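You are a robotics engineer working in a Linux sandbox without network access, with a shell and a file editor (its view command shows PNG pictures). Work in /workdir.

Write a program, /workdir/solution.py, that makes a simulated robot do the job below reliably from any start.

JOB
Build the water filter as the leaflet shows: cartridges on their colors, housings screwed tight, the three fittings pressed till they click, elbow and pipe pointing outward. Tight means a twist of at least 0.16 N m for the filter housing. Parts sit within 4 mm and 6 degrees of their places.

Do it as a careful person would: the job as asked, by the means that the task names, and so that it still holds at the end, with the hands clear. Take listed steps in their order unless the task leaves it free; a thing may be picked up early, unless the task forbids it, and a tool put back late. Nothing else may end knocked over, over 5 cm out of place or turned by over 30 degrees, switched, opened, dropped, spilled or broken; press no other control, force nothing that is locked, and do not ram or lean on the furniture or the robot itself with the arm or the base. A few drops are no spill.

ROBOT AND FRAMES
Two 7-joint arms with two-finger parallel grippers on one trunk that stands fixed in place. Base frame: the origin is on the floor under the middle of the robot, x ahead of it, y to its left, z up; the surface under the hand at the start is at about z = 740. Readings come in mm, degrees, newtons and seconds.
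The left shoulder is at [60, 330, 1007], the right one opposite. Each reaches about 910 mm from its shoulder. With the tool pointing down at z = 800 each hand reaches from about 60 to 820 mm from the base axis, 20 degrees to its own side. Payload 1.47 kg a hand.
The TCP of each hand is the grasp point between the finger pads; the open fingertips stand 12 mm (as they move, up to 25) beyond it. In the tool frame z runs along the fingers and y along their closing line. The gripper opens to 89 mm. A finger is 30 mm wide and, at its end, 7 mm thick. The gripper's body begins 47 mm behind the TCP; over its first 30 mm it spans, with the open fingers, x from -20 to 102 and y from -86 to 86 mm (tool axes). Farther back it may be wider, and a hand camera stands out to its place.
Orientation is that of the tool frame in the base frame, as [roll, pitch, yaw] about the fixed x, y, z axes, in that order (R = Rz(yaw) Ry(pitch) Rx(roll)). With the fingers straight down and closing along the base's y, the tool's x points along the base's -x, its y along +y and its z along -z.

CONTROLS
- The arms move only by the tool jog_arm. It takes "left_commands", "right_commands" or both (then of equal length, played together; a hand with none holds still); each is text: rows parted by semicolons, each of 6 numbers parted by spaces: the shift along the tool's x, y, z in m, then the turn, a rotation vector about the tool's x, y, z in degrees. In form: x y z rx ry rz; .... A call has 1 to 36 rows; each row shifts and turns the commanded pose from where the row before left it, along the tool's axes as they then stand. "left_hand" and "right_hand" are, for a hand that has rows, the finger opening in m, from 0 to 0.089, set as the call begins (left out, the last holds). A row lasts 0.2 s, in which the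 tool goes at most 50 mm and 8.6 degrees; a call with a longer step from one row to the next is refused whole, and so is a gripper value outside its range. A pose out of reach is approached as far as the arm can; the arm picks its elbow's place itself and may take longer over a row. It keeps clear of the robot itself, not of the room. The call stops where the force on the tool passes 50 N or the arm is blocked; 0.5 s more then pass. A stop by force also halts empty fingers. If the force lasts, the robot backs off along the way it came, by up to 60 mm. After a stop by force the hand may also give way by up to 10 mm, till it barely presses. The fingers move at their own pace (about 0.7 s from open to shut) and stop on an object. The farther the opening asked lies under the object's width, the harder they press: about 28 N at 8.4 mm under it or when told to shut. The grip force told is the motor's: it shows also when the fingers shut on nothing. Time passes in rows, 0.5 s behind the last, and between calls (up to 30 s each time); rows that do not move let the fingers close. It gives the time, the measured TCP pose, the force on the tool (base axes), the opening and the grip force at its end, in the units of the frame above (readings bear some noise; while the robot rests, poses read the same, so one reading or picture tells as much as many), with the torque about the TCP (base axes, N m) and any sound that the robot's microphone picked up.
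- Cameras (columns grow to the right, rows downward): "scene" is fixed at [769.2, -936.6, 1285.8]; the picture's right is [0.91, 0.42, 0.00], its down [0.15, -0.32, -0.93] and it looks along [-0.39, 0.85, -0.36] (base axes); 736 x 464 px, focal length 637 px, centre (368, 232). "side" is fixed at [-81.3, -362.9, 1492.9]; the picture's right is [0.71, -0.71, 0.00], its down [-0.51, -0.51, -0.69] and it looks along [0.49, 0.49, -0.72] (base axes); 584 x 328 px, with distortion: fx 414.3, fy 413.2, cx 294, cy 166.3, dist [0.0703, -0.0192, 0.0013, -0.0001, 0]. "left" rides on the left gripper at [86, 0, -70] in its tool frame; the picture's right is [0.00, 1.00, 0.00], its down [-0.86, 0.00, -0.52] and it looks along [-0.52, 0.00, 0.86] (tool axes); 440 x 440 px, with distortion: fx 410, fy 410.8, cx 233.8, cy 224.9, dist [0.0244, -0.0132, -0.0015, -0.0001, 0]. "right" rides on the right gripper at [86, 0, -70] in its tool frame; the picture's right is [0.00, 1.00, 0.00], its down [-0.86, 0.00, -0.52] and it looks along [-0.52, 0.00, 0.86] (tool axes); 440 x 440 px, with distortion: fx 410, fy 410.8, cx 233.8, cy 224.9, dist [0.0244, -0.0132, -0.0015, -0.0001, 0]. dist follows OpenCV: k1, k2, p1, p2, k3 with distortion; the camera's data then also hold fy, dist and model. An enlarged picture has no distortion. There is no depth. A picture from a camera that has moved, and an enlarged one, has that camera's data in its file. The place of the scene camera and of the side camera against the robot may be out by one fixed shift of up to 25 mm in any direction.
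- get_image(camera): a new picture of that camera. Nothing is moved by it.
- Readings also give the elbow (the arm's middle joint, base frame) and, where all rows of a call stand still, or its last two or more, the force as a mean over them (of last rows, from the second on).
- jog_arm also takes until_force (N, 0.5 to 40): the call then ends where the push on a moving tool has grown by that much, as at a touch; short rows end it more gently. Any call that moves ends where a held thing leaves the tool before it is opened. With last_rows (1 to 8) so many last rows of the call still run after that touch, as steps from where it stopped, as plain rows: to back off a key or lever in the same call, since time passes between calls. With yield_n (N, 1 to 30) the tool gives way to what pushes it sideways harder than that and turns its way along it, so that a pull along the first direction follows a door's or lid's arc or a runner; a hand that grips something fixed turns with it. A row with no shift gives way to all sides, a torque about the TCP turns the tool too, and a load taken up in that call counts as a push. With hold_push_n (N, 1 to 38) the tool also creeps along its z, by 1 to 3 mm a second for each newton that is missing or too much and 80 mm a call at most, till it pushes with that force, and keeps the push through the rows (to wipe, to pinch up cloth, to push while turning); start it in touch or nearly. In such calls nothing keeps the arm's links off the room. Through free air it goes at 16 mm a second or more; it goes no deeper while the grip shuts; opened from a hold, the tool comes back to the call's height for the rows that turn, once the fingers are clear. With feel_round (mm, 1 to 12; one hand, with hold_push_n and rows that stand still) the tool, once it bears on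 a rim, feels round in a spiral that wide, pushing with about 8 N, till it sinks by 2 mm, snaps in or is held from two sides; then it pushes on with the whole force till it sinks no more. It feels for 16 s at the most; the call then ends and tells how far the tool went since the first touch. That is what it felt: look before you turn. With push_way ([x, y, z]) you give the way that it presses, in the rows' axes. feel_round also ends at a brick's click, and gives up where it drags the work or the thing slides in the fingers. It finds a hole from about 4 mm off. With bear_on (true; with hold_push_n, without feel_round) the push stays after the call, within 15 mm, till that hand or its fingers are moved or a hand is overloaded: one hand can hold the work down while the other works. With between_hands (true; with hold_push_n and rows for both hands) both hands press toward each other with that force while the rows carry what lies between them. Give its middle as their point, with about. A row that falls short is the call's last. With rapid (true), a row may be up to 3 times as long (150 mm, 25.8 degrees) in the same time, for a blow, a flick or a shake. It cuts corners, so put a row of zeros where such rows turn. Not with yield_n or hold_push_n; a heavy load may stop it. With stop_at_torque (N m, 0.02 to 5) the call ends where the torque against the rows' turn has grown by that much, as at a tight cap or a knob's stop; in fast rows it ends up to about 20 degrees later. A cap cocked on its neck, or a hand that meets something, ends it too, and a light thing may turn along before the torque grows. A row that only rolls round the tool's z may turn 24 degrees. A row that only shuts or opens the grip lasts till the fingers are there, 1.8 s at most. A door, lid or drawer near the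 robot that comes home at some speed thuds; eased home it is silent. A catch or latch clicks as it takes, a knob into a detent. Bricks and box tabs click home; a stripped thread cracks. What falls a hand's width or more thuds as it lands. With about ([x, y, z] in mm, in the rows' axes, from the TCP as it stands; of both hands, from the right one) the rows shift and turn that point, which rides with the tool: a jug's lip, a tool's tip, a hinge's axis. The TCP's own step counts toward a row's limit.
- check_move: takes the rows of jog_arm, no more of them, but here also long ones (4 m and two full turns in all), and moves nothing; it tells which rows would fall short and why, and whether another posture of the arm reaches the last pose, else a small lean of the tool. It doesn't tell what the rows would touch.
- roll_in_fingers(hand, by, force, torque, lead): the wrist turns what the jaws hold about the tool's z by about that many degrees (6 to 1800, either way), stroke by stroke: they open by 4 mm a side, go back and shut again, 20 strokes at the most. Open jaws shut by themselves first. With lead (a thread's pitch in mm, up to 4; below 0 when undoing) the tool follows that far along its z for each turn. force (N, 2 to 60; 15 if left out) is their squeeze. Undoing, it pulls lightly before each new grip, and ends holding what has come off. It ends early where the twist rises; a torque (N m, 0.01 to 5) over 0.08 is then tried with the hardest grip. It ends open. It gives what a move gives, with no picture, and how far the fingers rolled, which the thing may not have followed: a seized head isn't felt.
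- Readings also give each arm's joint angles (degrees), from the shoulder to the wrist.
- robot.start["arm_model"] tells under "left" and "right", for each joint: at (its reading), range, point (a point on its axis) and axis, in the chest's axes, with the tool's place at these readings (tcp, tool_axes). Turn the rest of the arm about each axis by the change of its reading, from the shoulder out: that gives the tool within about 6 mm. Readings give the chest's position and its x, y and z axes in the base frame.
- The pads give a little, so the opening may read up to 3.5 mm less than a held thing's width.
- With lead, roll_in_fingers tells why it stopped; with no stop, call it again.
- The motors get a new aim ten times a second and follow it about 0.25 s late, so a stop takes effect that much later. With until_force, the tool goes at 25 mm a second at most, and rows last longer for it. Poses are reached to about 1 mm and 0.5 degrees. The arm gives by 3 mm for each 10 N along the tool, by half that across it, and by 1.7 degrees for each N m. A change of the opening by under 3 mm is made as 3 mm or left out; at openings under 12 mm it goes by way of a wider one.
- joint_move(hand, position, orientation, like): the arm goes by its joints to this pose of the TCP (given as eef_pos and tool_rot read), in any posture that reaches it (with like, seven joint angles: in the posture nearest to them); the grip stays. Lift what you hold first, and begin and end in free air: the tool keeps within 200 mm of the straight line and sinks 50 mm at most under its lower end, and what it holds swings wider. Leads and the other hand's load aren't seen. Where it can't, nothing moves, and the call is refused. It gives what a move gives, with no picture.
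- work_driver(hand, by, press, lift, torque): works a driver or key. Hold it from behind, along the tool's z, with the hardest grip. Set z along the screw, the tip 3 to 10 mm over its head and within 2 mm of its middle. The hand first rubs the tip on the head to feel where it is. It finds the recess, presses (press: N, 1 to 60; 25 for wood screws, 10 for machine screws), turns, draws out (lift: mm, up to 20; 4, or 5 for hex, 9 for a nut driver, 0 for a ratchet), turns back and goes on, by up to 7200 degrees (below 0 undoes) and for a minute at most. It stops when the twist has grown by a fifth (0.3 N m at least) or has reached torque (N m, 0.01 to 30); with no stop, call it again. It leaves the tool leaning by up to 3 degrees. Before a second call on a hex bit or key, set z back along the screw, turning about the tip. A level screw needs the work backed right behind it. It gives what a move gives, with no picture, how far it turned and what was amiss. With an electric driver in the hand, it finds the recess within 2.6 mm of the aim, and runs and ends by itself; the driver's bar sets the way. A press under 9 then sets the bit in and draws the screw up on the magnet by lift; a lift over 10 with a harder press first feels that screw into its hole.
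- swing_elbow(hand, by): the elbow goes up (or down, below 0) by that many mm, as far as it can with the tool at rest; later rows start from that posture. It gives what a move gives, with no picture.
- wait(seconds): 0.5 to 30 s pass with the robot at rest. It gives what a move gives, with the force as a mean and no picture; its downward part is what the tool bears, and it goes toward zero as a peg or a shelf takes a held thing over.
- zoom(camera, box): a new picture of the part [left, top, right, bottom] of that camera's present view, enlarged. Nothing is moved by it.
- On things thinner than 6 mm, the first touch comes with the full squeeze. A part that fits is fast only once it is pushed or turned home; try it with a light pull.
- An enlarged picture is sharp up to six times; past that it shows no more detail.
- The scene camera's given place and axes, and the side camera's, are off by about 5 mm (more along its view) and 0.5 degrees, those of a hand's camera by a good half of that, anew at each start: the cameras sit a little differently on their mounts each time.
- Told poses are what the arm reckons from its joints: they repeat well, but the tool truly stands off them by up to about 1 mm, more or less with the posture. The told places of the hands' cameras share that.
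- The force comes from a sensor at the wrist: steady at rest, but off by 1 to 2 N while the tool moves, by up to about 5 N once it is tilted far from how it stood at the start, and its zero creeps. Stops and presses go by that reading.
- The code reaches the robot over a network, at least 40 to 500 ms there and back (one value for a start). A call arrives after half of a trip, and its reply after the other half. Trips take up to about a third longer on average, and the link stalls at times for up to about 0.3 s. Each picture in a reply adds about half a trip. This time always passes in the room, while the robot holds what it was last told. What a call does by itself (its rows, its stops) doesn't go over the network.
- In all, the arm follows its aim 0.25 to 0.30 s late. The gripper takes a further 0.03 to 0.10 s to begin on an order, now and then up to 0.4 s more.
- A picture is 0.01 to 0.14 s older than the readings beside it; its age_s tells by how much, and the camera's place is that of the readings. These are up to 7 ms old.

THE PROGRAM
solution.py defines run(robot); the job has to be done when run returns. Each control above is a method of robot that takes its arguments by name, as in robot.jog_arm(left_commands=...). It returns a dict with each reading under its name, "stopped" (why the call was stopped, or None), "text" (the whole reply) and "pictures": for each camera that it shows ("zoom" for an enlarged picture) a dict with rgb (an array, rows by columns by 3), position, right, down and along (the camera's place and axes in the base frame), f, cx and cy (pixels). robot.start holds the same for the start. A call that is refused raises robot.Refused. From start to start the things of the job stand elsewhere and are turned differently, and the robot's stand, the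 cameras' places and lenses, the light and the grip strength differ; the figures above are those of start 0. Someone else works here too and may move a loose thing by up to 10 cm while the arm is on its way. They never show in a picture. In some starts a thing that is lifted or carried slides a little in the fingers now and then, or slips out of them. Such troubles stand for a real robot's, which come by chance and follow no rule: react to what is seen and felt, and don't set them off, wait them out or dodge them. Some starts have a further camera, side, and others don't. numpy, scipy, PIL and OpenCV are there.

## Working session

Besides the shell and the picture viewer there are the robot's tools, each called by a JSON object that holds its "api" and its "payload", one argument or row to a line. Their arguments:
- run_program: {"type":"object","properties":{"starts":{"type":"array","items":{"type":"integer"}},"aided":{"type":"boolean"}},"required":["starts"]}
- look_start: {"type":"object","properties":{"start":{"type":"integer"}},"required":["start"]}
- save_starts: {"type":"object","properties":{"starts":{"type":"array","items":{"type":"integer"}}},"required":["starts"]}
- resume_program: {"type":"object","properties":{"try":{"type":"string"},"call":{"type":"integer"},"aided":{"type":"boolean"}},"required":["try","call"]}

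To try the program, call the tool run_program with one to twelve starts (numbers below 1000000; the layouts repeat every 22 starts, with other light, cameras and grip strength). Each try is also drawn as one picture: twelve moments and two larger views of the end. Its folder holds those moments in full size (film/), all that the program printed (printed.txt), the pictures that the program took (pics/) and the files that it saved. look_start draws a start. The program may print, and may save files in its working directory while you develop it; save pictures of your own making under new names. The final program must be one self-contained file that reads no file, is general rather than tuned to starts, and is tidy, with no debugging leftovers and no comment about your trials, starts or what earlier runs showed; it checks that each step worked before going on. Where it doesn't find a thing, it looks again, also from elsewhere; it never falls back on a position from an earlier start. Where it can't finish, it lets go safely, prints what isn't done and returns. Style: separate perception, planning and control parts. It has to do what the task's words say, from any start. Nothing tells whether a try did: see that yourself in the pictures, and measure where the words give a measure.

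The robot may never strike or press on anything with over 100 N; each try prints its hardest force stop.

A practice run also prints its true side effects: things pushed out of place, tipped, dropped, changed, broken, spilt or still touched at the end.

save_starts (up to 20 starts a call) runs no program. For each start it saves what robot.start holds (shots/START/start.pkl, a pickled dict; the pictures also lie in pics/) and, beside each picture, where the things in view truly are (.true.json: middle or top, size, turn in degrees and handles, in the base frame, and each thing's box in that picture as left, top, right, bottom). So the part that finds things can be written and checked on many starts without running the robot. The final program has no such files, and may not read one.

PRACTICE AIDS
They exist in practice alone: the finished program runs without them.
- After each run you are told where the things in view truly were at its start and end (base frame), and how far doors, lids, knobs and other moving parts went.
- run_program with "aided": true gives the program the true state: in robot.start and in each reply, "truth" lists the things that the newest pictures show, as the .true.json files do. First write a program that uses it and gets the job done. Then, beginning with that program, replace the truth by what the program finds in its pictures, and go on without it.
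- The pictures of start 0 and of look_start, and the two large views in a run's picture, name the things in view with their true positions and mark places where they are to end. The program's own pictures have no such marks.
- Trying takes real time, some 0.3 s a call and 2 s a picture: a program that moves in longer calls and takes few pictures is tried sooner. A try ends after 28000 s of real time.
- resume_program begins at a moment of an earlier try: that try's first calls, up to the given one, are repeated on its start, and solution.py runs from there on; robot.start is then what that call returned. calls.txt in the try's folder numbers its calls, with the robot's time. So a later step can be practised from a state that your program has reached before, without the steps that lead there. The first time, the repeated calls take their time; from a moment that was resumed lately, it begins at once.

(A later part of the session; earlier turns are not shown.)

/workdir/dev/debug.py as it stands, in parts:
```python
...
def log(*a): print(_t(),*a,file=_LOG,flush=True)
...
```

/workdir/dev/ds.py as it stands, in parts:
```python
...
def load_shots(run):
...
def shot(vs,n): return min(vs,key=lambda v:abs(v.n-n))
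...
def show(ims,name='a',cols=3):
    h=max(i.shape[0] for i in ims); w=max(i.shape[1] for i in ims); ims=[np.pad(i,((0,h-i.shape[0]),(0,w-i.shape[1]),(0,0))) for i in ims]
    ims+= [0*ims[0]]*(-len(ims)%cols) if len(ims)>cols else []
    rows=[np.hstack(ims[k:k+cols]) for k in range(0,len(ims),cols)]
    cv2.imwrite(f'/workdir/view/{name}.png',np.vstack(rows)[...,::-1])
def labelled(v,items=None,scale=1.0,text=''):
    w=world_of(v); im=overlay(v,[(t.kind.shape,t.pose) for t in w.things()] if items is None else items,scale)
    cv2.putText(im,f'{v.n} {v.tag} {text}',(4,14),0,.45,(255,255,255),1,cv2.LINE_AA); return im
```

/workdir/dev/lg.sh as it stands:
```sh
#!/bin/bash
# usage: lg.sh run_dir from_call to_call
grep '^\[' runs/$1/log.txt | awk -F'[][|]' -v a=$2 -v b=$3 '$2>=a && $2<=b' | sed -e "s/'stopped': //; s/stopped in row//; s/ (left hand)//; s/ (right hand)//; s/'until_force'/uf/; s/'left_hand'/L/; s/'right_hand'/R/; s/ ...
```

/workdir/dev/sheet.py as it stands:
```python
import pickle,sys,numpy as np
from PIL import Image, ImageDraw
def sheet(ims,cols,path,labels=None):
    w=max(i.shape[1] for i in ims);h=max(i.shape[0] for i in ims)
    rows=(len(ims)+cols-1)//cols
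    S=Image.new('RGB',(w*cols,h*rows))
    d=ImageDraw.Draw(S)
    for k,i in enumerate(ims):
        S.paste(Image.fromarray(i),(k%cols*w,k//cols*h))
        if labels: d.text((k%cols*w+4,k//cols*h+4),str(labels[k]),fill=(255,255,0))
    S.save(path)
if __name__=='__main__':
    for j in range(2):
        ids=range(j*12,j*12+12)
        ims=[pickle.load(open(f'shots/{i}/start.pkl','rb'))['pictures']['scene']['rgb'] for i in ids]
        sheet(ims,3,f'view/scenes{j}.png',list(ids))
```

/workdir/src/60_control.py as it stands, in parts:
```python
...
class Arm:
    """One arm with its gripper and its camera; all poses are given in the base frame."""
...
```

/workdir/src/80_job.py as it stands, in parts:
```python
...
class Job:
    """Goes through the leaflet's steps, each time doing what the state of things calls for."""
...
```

```bash
cd /workdir
grep -v "  \. \|stroke\|ADVANCE\|_LOWER" runs/014_start1/log.txt | awk -F'[][|]' '$2>=30 && $2<=375' | cut -c1-175 | sed -n '8,110p'
cat > /tmp/a.py <<'E'
exec(open('/workdir/dev/ds.py').read())
vs=load_shots('014_start1'); show([labelled(shot(vs,n),scale=1.1) for n in (48,166,173,190,257,291)])
E
python3 /tmp/a.py
```

```text
[45|105]   track base 0.70 [375.6  70.4 774.5] d[ 0.1 -0.  -0. ] r[ 0. -0. -0.] true[376.0, 70.0, 774.0] tilt0 yaw62.0
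[49|115]   lowered True missing 0.4
[53|120]   mounted riser 0.45 [311.    5.9 802. ] d[ 0.   0.6 -0. ] r[ 0.5 -0.3 -4.2] head147.5 true[312.0, 5.0, 802.0] tilt0 yaw-60.0
[53|120] CARRY riser  cost 0.4
[53|120] APPROACH left tilt0 w14 h65 play7.0 c0.0 at[ 467.  -138.4  817. ] z[0.0, -0.0, -1.0] q[ 49  38   0  88   0  54 -23]
[56|125]   track riser 0.53 [ 466.7 -138.2  786. ] d[-0.3  0.2 -0. ] r[-0.   0.   6.2] true[467.0, -138.0, 786.0] tilt0 yaw-91.0
[61|135] PLACE left tilt0 w14 h65 play7.0 c0.0 at[352.7  82.7 833. ] z[-0.0, -0.0, -1.0] q[ 40  -3   0 145   0  38  27]
[64|139]   held riser 0.68 [352.4  83.1 849.6] in tool d[-0.1  0.2  0. ] r[-0.2 -0.   0. ] true[353.0, 82.0, 850.0] tilt0 yaw-39.0
[64|139]   track base 0.69 [375.8  70.4 774.5] d[ 0.2  0.1 -0. ] r[-0.   0.  -0.1] true[376.0, 70.0, 774.0] tilt0 yaw62.0
[68|150]   lowered True missing -0.5
[72|154]   mounted riser 0.56 [353.2  82.4 801.9] d[ 0.3 -0.4 -0.1] r[ 0.6 -0.3  0. ] head166.5 true[353.0, 82.0, 802.0] tilt0 yaw-39.0
[72|154] CARRY riser  cost 0.5
[72|154] APPROACH left tilt0 w14 h65 play7.0 c0.0 at[ 536.7 -140.   817. ] z[0.0, -0.0, -1.0] q[ 45  49   0  70   0  61 -24]
[75|160]   track riser 0.54 [ 536.4 -139.5  786. ] d[-0.4  0.5  0. ] r[ 0. -0.  2.] true[536.0, -140.0, 786.0] tilt0 yaw-91.0
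[80|170] PLACE left tilt0 w14 h65 play7.0 c0.0 at[394.9 160.2 833. ] z[-0.0, -0.0, -1.0] q[ 27  -5   0 147   0  38  43]
[83|174]   held riser 0.72 [394.4 159.9 849.8] in tool d[-0.2  0.5  0. ] r[-0.1 -0.6 -0. ] true[395.0, 160.0, 850.0] tilt0 yaw-8.0
[83|174]   track base 0.71 [375.5  70.6 774.5] d[-0.3  0.2 -0. ] r[-0.  -0.  -0.1] true[376.0, 70.0, 774.0] tilt0 yaw62.0
[87|182]   lowered False missing 15.1
[90|185]   held riser 0.73 [390.2 159.8 848. ] in tool d[-4.8 -0.1  1.7] r[ 0.1 -3.9  0.8] true[395.0, 161.0, 850.0] tilt0 yaw-8.0
[90|185]   track base 0.72 [375.8  70.5 774.5] d[ 0.3 -0.2 -0. ] r[-0.  0.  0.] true[376.0, 70.0, 774.0] tilt0 yaw62.0
[96|210]   lowered True missing -2.5
[100|215]   mounted riser 0.53 [394.7 160.  801.9] d[-0.3 -0.2 -0.1] r[ 0.   0.1 -4.3] head-168.3 true[395.0, 160.0, 802.0] tilt0 yaw1.0
[100|215] CARRY white cartridge  cost 0.3
[100|215] APPROACH left tilt0 w40 h70 play7.0 c0.0 at[589.5 375.7 821.9] z[0.0, 0.0, -1.0] q[ -5  22   0 113   0  45  80]
[104|222]   track white cartridge 0.47 [590.2 375.5 792. ] d[ 0.7 -0.3 -0. ] r[ 0.  -0.  -7.2] true[590.0, 376.0, 792.0] tilt0 yaw-160.0
[109|233] PLACE left tilt0 w40 h70 play7.0 c0.0 at[310.9   5.6 853.9] z[0.0, -0.0, -1.0] q[ 52  -1   0 139   0  42 129]
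[113|240]   held white cartridge 0.64 [310.9   5.  896.9] in tool d[ 0.2 -0.   0. ] r[ 0.3  0.3 -0.1] true[311.0, 6.0, 897.0] tilt0 yaw-162.0
[113|240]   track base 0.65 [375.8  70.2 774.5] d[ 0.  -0.3  0. ] r[-0.  0. -0.] true[376.0, 70.0, 774.0] tilt0 yaw62.0
[117|251]   lowered True missing 0.2
[121|257]   mounted white cartridge 0.60 [311.8   5.2 823.8] d[ 0.9 -0.1 -0.2] r[-0.2 -0.1 -0.2] head-103.8 true[312.0, 5.0, 824.0] tilt0 yaw-162.0
[121|257] CARRY black cartridge  cost 0.2
[121|257] APPROACH left tilt0 w40 h70 play7.0 c0.0 at[548.4 174.3 821.8] z[0.0, 0.0, -1.0] q[ 18  19   0 118   0  43 109]
[124|261]   track black cartridge 0.67 [547.9 173.7 792. ] d[-0.5 -0.7  0. ] r[ -0.1   0.1 -11.6] true[548.0, 174.0, 792.0] tilt0 yaw95.0
[129|272] PLACE left tilt0 w40 h70 play7.0 c0.0 at[353.   82.6 853.9] z[0.0, -0.0, -1.0] q[ 40  -6   0 144   0  42 132]
[133|278]   held black cartridge 0.74 [353.2  82.5 896.1] in tool d[-0.4 -0.3 -0. ] r[ 0.1 -0.6  0. ] true[353.0, 83.0, 896.0] tilt0 yaw107.0
[133|278]   track base 0.70 [375.4  70.1 774.5] d[-0.4 -0.  -0. ] r[ 0.  -0.   0.1] true[376.0, 70.0, 774.0] tilt0 yaw62.0
[137|289]   lowered True missing 0.0
[141|295]   mounted black cartridge 0.71 [352.6  83.  823.7] d[ 0.1  0.5 -0.3] r[ 0.1 -0.1  5.8] head-82.8 true[352.0, 83.0, 824.0] tilt0 yaw107.0
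[141|295] CARRY orange cartridge  cost 0.3
[141|295] APPROACH left tilt0 w40 h70 play7.0 c0.0 at[584.1 434.8 821.9] z[0.0, 0.0, -1.0] q[-11  23   0 112   0  45  87]
[144|300]   track orange cartridge 0.73 [584.7 434.5 792. ] d[ 0.6 -0.3 -0. ] r[ -0.1   0.  -13.2] true[585.0, 435.0, 792.0] tilt0 yaw-178.0
[149|311] PLACE left tilt0 w40 h70 play7.0 c0.0 at[394.4 159.9 853.9] z[0.0, -0.0, -1.0] q[ 27  -8   0 146   0  42 119]
[153|316]   held orange cartridge 0.75 [394.3 159.7 895.9] in tool d[-0.7 -0.2  0. ] r[ 0.3 -1.5  0.3] true[394.0, 161.0, 896.0] tilt1 yaw-170.0
[153|316]   track base 0.69 [375.6  70.2 774.5] d[0.2 0.1 0. ] r[-0.   0.  -0.1] true[376.0, 70.0, 774.0] tilt0 yaw62.0
[157|326]   lowered False missing 11.2
[160|329]   held orange cartridge 0.76 [394.6 159.9 895.1] in tool d[-1.  -0.1  1.4] r[0.  1.2 0. ] true[395.0, 162.0, 896.0] tilt2 yaw-170.0
[160|329]   track base 0.68 [375.6  70.1 774.5] d[ 0.  -0.1  0. ] r[-0.  0.  0.] true[376.0, 70.0, 774.0] tilt0 yaw62.0
[164|341]   lowered True missing -1.0
[168|346]   mounted orange cartridge 0.69 [394.7 160.5 823.6] d[ 0.   0.6 -0.4] r[-0.6 -0.1 -4. ] head-92.6 true[395.0, 161.0, 824.0] tilt0 yaw-170.0
[168|346] CARRY housing  cost 1.1
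[168|346] APPROACH left tilt45 w57 h98 play7.0 c0.5 at[432.9 310.7 785.8] z[-0.68, 0.2, -0.71] q[ 46  45 -46 104  17  88 153]
[173|353]   track housing 0.02 [389.8 322.9 780.5] d[-1.3  0.3 -0. ] r[0.  0.  3.4] true[407.0, 256.0, 781.0] tilt90 yaw42.0
[173|353] SETBACK the housing isn't where it was
[173|353] LOCATE housing
[180|363]   mounted housing 0.00 [310.7   5.2 845.3] d[0. 0. 0.] r[0. 0. 0.] head61.5 true[407.0, 256.0, 781.0] tilt90 yaw42.0
[180|363]   detect housing 0.69 (array([406.6, 255.9, 779.9]), [1.0, -0.0, -0.0]) 1s
[180|363] CARRY housing  cost 1.0
[180|363] APPROACH left tilt45 w57 h76 play7.0 c0.1 at[ 545.5 -269.9  785.7] z[0.13, -0.7, -0.71] q[ 36  58  20  77  45  13 -79]
[185|375]   track housing 0.64 [ 548.8 -291.5  780.5] d[-0.7 -0.5  0. ] r[ 0.1  0.  -0.2] true[549.0, -291.0, 780.0] tilt90 yaw-170.0
[190|386] PLACE left tilt45 w57 h76 play7.0 c0.2 at[305.6   5.  866.7] z[0.71, 0.02, -0.71] q[ 57  -6  12 150 -70  44 -53]
[194|392]   held housing 0.70 [310.8   4.9 939.3] in tool d[-0.5 -0.1  0. ] r[-0.   0.9  0.1] true[311.0, 5.0, 939.0] tilt0 yaw92.0
[194|392]   track base 0.39 [376.1  70.1 774.5] d[ 0.5 -0.   0. ] r[-0. -0.  0.] true[376.0, 70.0, 774.0] tilt0 yaw62.0
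[198|403]   lowered False missing 6.5
[201|407]   held housing 0.70 [311.1   5.1 939.7] in tool d[-0.2 -0.   0.3] r[ 0.   0.9 -0.1] true[311.0, 6.0, 939.0] tilt1 yaw92.0
[201|407]   track base 0.41 [376.1  70.  774.5] d[ 0.  -0.1 -0. ] r[-0.  0.  0.] true[376.0, 70.0, 774.0] tilt0 yaw62.0
[205|419]   lowered True missing 0.8
[209|424]   mounted housing 0.62 [311.4   5.1 845. ] d[-0.   0.2 -0.3] r[-0.2  0.2  0.1] head-178.1 true[311.0, 5.0, 845.0] tilt0 yaw91.0
[209|424] SCREW housing
[209|424] APPROACH left tilt0 w57 h83 play7.0 c0.4 at[311.5   5.3 873.4] z[-0.0, -0.0, -1.0] q[ 52  -3   0 138   0  46 144]
[214|435]   mounted housing 0.69 [310.7   5.3 845.4] d[-0.7  0.1  0.4] r[-0.2 -0.2  0. ] head-88.1 true[311.0, 5.0, 845.0] tilt0 yaw91.0
[242|529]   mounted housing 0.68 [310.7   5.5 839.3] d[-0.1  0.1  0.3] r[ 1.  -0.2  0. ] head-88.1 true[311.0, 5.0, 839.0] tilt0 yaw100.0
[242|529] CARRY housing  cost 4.5
[242|529] APPROACH left tilt90 w34 h111 play7.0 c0.0 at[390.3 512.5 791. ] z[0.0, 0.0, -1.0] q[ -29    2    0  148    0   30 -135]
[247|538]   track housing 0.68 [375.1 459.1 780.6] d[0.6 0.3 0. ] r[-0.1  0.  -0.2] true[375.0, 459.0, 780.0] tilt90 yaw163.0
[252|548] PLACE left tilt90 w34 h111 play7.0 c2.1 at[363.3  85.4 901.3] z[-0.96, -0.29, -0.0] q[ 16  49  -2  87  41 127  26]
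[257|557]   held housing 0.68 [358.8  84.7 937.8] in tool d[ 1.3 -0.3 -6.1] r[-0.   5.5  0.3] true[357.0, 85.0, 939.0] tilt5 yaw-73.0
[257|557]   track base 0.00 [376.1  70.  774.5] d[0. 0. 0.] r[0. 0. 0.] true[376.0, 70.0, 774.0] tilt0 yaw61.0
[257|557] SETBACK the base isn't where it was
[257|557] PUT_ASIDE 
[257|557] PLACE left tilt95 w34 h112 play7.0 c0.0 at[481.4 390.3 790.3] z[-0.09, 0.0, -1.0] q[ -8  13   0 133  -1  40  -7]
[262|565]   held housing 0.70 [537.7 391.2 800.3] in tool d[-0.3 -0.3  0.1] r[-0.  -0.4 -0.7] true[537.0, 391.0, 799.0] tilt90 yaw-89.0
[266|572]   lowered True missing 1.2
[268|576] LOCATE base
[275|586]   detect base 0.53 (array([375.4,  70.4, 774.5]), [-0.0, 0.0, 1.0]) 1s
[275|586] CARRY housing  cost 1.3
[275|586] APPROACH left tilt45 w57 h88 play7.0 c0.6 at[504.6 390.5 785.8] z[0.71, -0.0, -0.71] q[ 26  34 -44 157 -31 -56  26]
[280|596]   track housing 0.62 [537.9 389.8 780.5] d[-0.2 -0.9 -0. ] r[ 0.   0.  -0.1] true[538.0, 390.0, 781.0] tilt90 yaw-90.0
[285|606] PLACE left tilt45 w57 h88 play7.0 c0.2 at[352.4  88.1 878.7] z[0.02, -0.71, -0.71] q[ 39 -16 -15 157  69  38  58]
[285|606]    REFUSED joint_move was refused: it found no way there; nothing moved
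[285|606]    REFUSED joint_move was refused: it found no way there; nothing moved
[291|616]   held housing 0.69 [352.1  83.2 938.8] in tool d[-0.1  0.  -0.1] r[ 0.   0.2 -0. ] true[352.0, 83.0, 939.0] tilt0 yaw2.0
[291|616]   track base 0.33 [374.8  69.4 774.5] d[-0.6 -1.   0. ] r[-0.   0.  -0.1] true[376.0, 70.0, 774.0] tilt0 yaw61.0
[291|616] SETBACK the base isn't where it was
[291|616] PUT_ASIDE 
[291|616] PLACE left tilt45 w58 h89 play7.0 c0.0 at[533.9 393.2 840.9] z[0.61, -0.36, -0.7] q[  1   6 -16 141  95  32  51]
[295|621]   held housing 0.67 [538.4 390.5 827.1] in tool d[-0.4 -0.1  0. ] r[-0.  -0.2  0.1] true[538.0, 391.0, 827.0] tilt0 yaw60.0
[299|628]   lowered True missing 0.3
[301|632] LOCATE base
[309|643]   detect base 0.41 (array([375. ,  70.1, 774.5]), [-0.0, 0.0, 1.0]) 1s
[309|643] CARRY housing  cost 0.6
[309|643] APPROACH left tilt0 w57 h83 play7.0 c0.0 at[538.1 390.6 835.4] z[0.0, 0.0, -1.0] q[ -7  13   0 124   0  43  -7]
[313|650]   track housing 0.54 [537.9 390.3 807. ] d[-0.2 -0.2  0. ] r[-0.   0.   5.8] true[538.0, 391.0, 807.0] tilt0 yaw60.0
[318|661] PLACE left tilt0 w57 h83 play7.0 c0.2 at[352.2  82.5 873.7] z[-0.0, -0.0, -1.0] q[ 40  -9   0 143   0  46 -48]
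```

View /workdir/view/a.png

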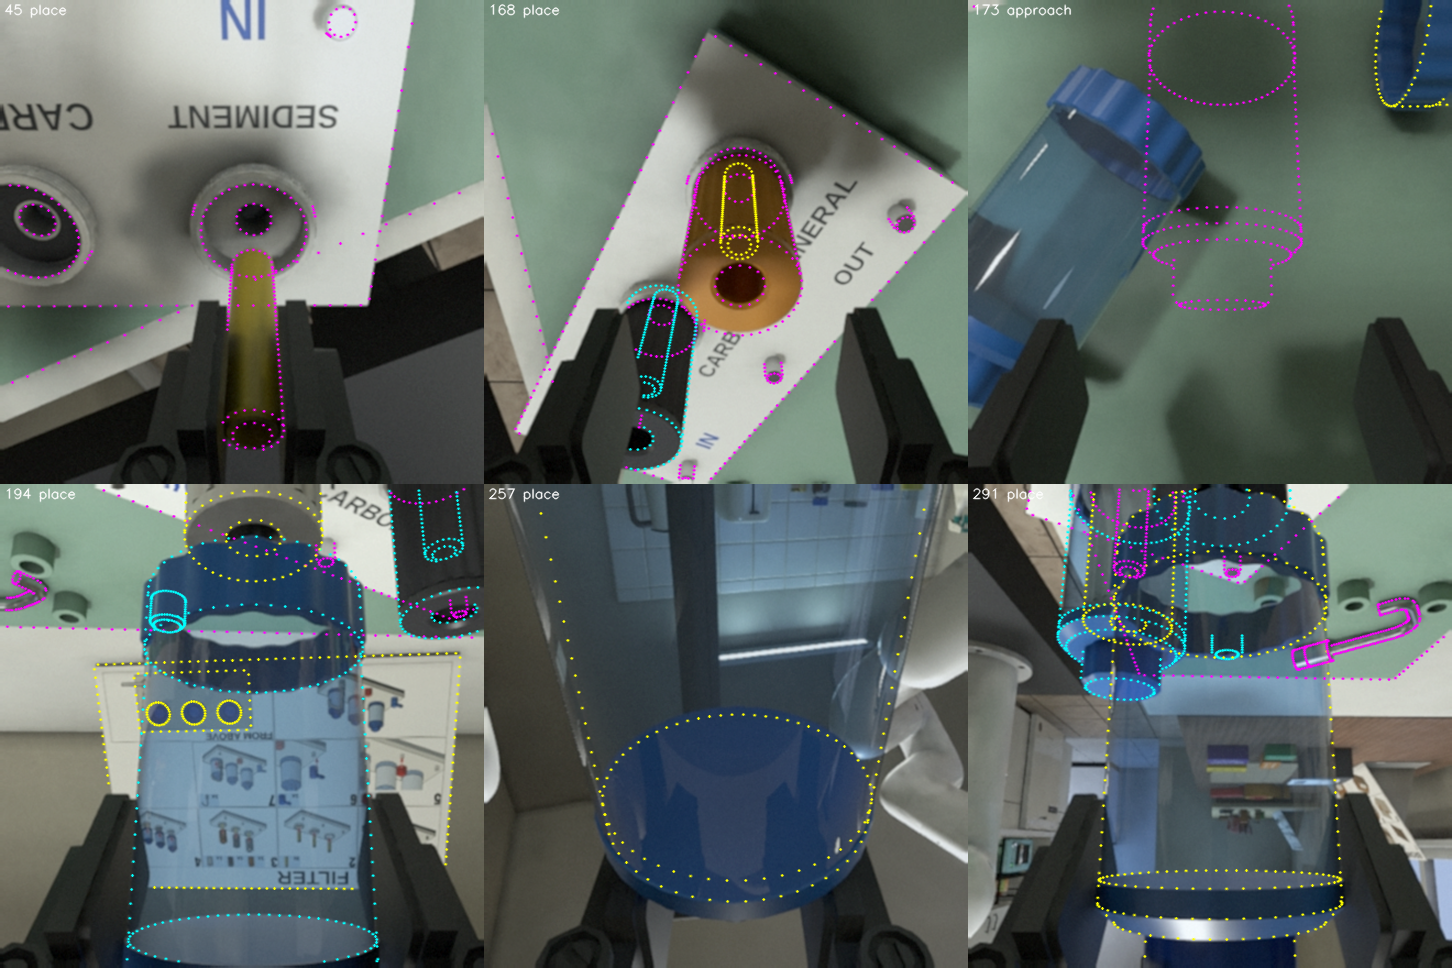

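```bash
cd /workdir && bash dev/lg.sh 014_start1 83 96 170; grep -v "  \. \|stroke\|ADVANCE\|_LOWER" runs/014_start2/log.txt | awk -F'[][|]' '($2>=310 && $2<=365) || ($2>=440 && $2<=460)|| ($2>=531 && $2<=645)' | cut -c1-165
cat > /tmp/a.py <<'E'
exec(open('/workdir/dev/ds.py').read())
vs=load_shots('014_start2'); print([v.n for v in vs if 300<v.n<650])
show([labelled(shot(vs,n),scale=1.1) for n in (316,323,343,445,456,553)])
E
python3 /tmp/a.py
```

```text
[83|174] held riser 0.72 [394.4 159.9 849.8] in tool d[-0.2 0.5 0. ] r[-0.1 -0.6 -0. ] true[395.0, 160.0, 850.0] tilt0 yaw-8.0
[83|174] track base 0.71 [375.5 70.6 774.5] d[-0.3 0.2 -0. ] r[-0. -0. -0.1] true[376.0, 70.0, 774.0] tilt0 yaw62.0
[83|174] _LOWER 
[84|175] . jog_ {} [394.1 160.2 875.6] F [0.4 0.3 0.4] M [-0.04, 0.06, -0.01] o 13.9 {}
[86|180] . jog_ {uf: 6} [395.1 160. 847.7] F [-0.2 -0.5 0.1] M [0.02, 0.02, 0.0] o 13.9 {" 14: TOUCH on the row's line, as far along as the tool got"}
[87|182] lowered False missing 15.1
[88|184] . jog_ {} [394.6 161.5 880.5] F [0.2 -0.1 -0.1] M [0.01, 0.04, 0.0] o 13.9 {}
[90|185] held riser 0.73 [390.2 159.8 848. ] in tool d[-4.8 -0.1 1.7] r[0.1 -3.9 0.8] true[395.0, 161.0, 850.0] tilt0 yaw-8.0
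[90|185] track base 0.72 [375.8 70.5 774.5] d[0.3 -0.2 -0. ] r[-0. 0. 0.] true[376.0, 70.0, 774.0] tilt0 yaw62.0
[90|185] _LOWER 
[91|187] . jog_ {} [396.8 161. 875.6] F [-0.3 0.1 -0.2] M [-0.01, -0.05, 0.0] o 13.9 {}
[93|192] . jog_ {uf: 6} [397.2 160.4 848.9] F [0.5 -0.5 0.4] M [0.07, 0.08, 0.0] o 13.9 {" 15: TOUCH on the row's line, as far along as the tool got"}
[95|209] . jog_ {'hold_push_n': 8, 'feel_round': 4} [394.9 161.3 832.2] F [0. -0.6 1.2] M [0.05, -0.03, 0.0] o 13.9 {' 2: it sank and bears again, or is held from two sid
[96|210] lowered True missing -2.5
[312|581] PLACE left tilt0 w57 h83 play7.0 c0.2 at[428.5   4.8 873.7] z[0.0, -0.0, -1.0] q[ 41  11   0 120   0  49  -3]
[316|586]   held housing 0.42 [430.9   2.1 937.7] in tool d[ 2.8 -0.   2.1] r[-0.1 12.6  1.7] true[435.0, -1.0, 939.0] tilt27 yaw-123.0
[316|586]   track base 0.36 [455.    5.9 774.5] d[0.6 0.8 0. ] r[ 0.   0.  -0.1] true[455.0, 6.0, 774.0] tilt0 yaw-89.0
[320|592]   lowered False missing 71.4
[323|595]   held housing 0.56 [432.2   2.1 938.4] in tool d[ 5.3  0.2 -0.5] r[-0.1  7.5  3.8] true[433.0, 2.0, 939.0] tilt15 yaw-122.0
[323|595]   track base 0.22 [454.9   7.9 774.5] d[-0.1  2.   0. ] r[ 0.   0.  -0.1] true[455.0, 6.0, 774.0] tilt0 yaw-89.0
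[323|595] SETBACK the base isn't where it was
[323|595] PUT_ASIDE 
[323|595] PLACE left tilt20 w56 h85 play7.0 c0.0 at[532.6 257.1 837.1] z[0.33, 0.09, -0.94] q[   8    6    1  140  -28   18 -125]
[327|601]   held housing 0.19 [534.2 257.4 827.3] in tool d[ 0.2 -0.1  0. ] r[-0.1  0.8  1. ] true[518.0, 251.0, 846.0] tilt86 yaw112.0
[330|606]   lowered True missing -6.4
[332|609] LOCATE base
[339|618]   detect base 0.39 (array([455.6,   7.5, 774.5]), [-0.0, -0.0, 1.0]) 1s
[339|618] CARRY housing  cost 0.7
[339|618] APPROACH left tilt0 w57 h83 play7.0 c0.0 at[534.6 257.4 835.4] z[0.0, 0.0, -1.0] q[  9  13   0 125   0  43 -22]
[343|624]   track housing 0.19 [532.7 257.  809.7] d[-1.9 -0.3  2.7] r[-1.7  6.2 -1.3] true[516.0, 262.0, 781.0] tilt90 yaw110.0
[343|624] SETBACK the housing isn't where it was
[343|624] LOCATE housing
[350|632]   mounted housing 0.05 [429.3   7.4 845.2] d[-0.2  0.2 -0.1] r[0.  0.1 0. ] head90.8 true[480.0, 94.0, 839.0] tilt0 yaw-89.0
[350|632]   detect housing 0.72 (array([515.7, 261.6, 780.5]), [1.0, -0.0, -0.0]) 1s
[350|632] CARRY housing  cost 0.8
[350|632] APPROACH left tilt52 w57 h98 play7.0 c0.0 at[556.  276.  786.4] z[-0.58, -0.21, -0.79] q[ 0 49  0 77 12 91 16]
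[354|640]   track housing 0.76 [517.5 262.3 781.1] d[1.8 0.7 0.6] r[ 0.3 -0.8 -0.5] true[516.0, 262.0, 781.0] tilt90 yaw110.0
[359|649] PLACE left tilt52 w57 h98 play7.0 c0.2 at[423.8   7.1 888.1] z[0.79, 0.01, -0.62] q[ 39   1  14 141 -89  40 128]
[363|654]   held housing 0.50 [429.1   6.9 938.6] in tool d[-0.7 -0.  -0. ] r[0.  1.  0.2] true[447.0, 8.0, 940.0] tilt34 yaw81.0
[363|654]   track base 0.18 [454.4   7.3 774.5] d[-1.2 -0.2 -0. ] r[-0.   0.   0.1] true[455.0, 6.0, 774.0] tilt0 yaw-89.0
[363|654] SETBACK the base isn't where it was
[363|654] PUT_ASIDE 
[363|654] PLACE left tilt51 w57 h98 play7.0 c0.0 at[537.9 260.6 850.2] z[-0.55, -0.55, -0.63] q[  -6   42    0   82   29   98 -149]
[364|656]    REFUSED joint_move was refused: it found no way there; nothing moved
[441|772]   detect base 0.44 (array([454.6,   6. , 774.5]), [0.0, -0.0, 1.0]) 1s
[441|772] CARRY housing  cost 0.6
[441|772] APPROACH left tilt0 w57 h83 play7.0 c0.0 at[534.6 257.4 835.4] z[0.0, 0.0, -1.0] q[  9  13   0 125   0  43   9]
[445|778]   track housing 0.12 [535.6 257.3 807. ] d[ 1.   0.1 -0. ] r[-0. -0. -0.] true[549.0, 263.0, 781.0] tilt90 yaw-62.0
[445|778] SETBACK the housing isn't where it was
[445|778] LOCATE housing
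[452|786]   mounted housing 0.00 [480.8   6.2 845.3] d[0. 0. 0.] r[0. 0. 0.] head-89.4 true[480.0, 94.0, 839.0] tilt0 yaw-89.0
[452|786]   detect housing 0.69 (array([547.8, 263. , 780.5]), [1.0, 0.0, 0.0]) 1s
[452|786] CARRY housing  cost 0.8
[452|786] APPROACH left tilt52 w57 h98 play7.0 c0.0 at[585.5 283.3 786.4] z[-0.54, -0.29, -0.79] q[-3 53  1 69 15 93 22]
[456|793]   track housing 0.22 [545.7 261.4 780.5] d[-2.2 -1.6 -0. ] r[-0.   0.   1.8] true[590.0, 303.0, 781.0] tilt90 yaw-47.0
[456|793] SETBACK the housing isn't where it was
[456|793] LOCATE housing
[531|960]   held housing 0.74 [482.4 -81.4 938.1] in tool d[ 0.6 -0.   0.3] r[-0. -3.  0.] true[481.0, -81.0, 938.0] tilt2 yaw-102.0
[531|960]   track base 0.12 [455.8   5.8 774.5] d[ 1.2 -0.1 -0. ] r[0. 0. 0.] true[455.0, 6.0, 774.0] tilt0 yaw-89.0
[531|960] SETBACK the base isn't where it was
[531|960] PUT_ASIDE 
[531|960] PLACE right tilt42 w58 h99 play7.0 c0.0 at[532.3 257.4 851.1] z[0.67, -0.0, -0.74] q[ 64  52  -8  70 -44  44 -91]
[532|962]    REFUSED joint_move was refused: it found no way there; nothing moved
[532|962]    REFUSED joint_move was refused: it found no way there; nothing moved
[534|966]    REFUSED joint_move was refused: it found no way there; nothing moved
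[538|970]   held housing 0.72 [535.  257.3 827. ] in tool d[-0.3 -0.   0.2] r[-0.   0.6  0.1] true[536.0, 257.0, 826.0] tilt1 yaw92.0
[542|976]   lowered True missing 0.7
[544|980] LOCATE base
[551|987]   detect base 0.30 (array([455.4,   5.4, 774.5]), [0.0, -0.0, 1.0]) 1s
[577|1020]   detect base 0.30 (array([454.9,   6.6, 774.5]), [-0.0, 0.0, 1.0]) 5s
[583|1030]   detect base 0.34 (array([454.7,   6.4, 774.5]), [0.0, -0.0, 1.0]) 1s
[583|1030]   detect base 0.24 (array([445.5,   3.8, 774.5]), [0.0, 0.0, 1.0]) 4s
[610|1073]   detect base 0.27 (array([482.3,   6.6, 774.5]), [-0.0, -0.0, 1.0]) 4s
[610|1073]   detect base 0.27 (array([482.3,   6.6, 774.5]), [-0.0, -0.0, 1.0]) 4s
[636|1115]   detect base 0.24 (array([455. ,   6.3, 774.5]), [-0.0, -0.0, 1.0]) 4s
[636|1115]   detect base 0.24 (array([455. ,   6.3, 774.5]), [-0.0, -0.0, 1.0]) 4s
[636|1115] SETBACK the base can't be found
[636|1115] LOCATE base
[303, 307, 316, 323, 327, 336, 339, 343, 347, 350, 354, 363, 369, 378, 381, 386, 389, 392, 395, 399, 402, 405, 408, 412, 415, 418, 421, 425, 429, 432, 435, 438, 441, 445, 449, 452, 456, 460, 463, 467, 476, 484, 489, 517, 522, 531, 538, 548, 551, 554, 557, 560, 563, 568, 571, 574, 577, 580, 583, 587, 590, 593, 596, 600, 604, 607, 610, 614, 617, 620, 623, 627, 630, 633, 636, 640, 643, 646, 649]
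```

View /workdir/view/a.png

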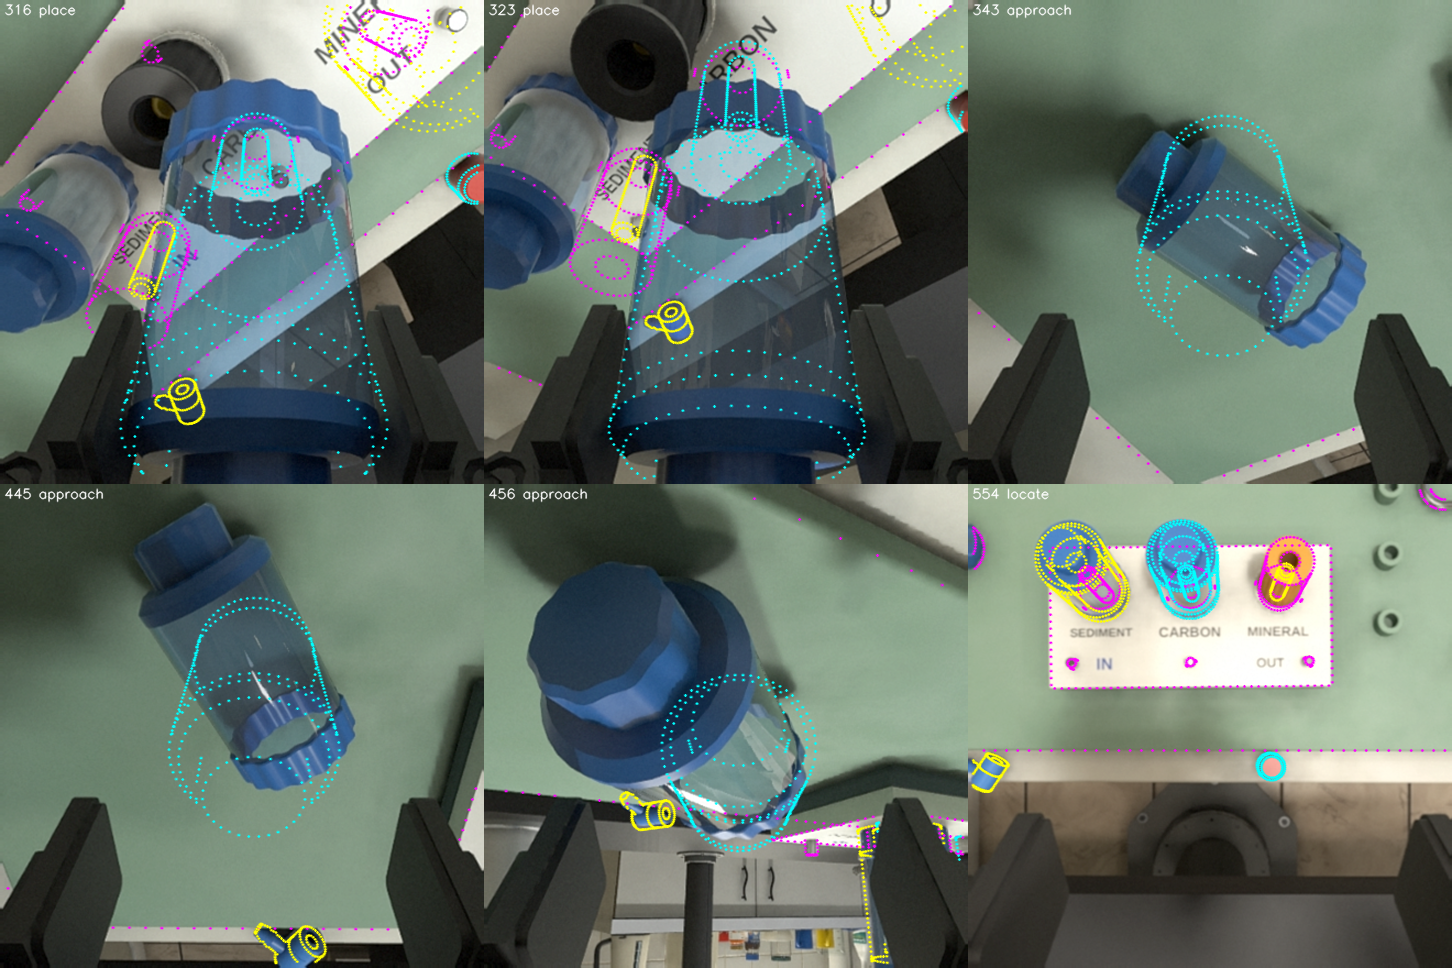

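```bash
cd /workdir && ls && wc -l src/*.py dev/*.py
```

```text
dev
pics
runs
shots
solution.py
src
start0
view
    18 src/00_head.py
   267 src/10_geometry.py
   169 src/20_kit.py
   161 src/30_robot_model.py
   205 src/40_vision.py
   331 src/45_finder.py
   532 src/50_planning.py
   196 src/60_control.py
   118 src/65_scout.py
   220 src/70_skills.py
   133 src/80_job.py
    98 dev/debug.py
    80 dev/ds.py
    28 dev/grip_view.py
    14 dev/lib.py
    27 dev/meas.py
    25 dev/mini.py
    16 dev/sheet.py
    11 dev/t.py
    35 dev/t2.py
    18 dev/t_cal.py
    26 dev/t_det.py
    53 dev/t_fing.py
    18 dev/t_kin.py
    11 dev/t_none.py
    47 dev/t_plan.py
    12 dev/t_route.py
    22 dev/x_dims.py
    17 dev/x_jm.py
    55 dev/x_phys.py
    21 dev/x_screw.py
    21 dev/x_survey.py
    23 dev/xlib.py
  3028 total
```

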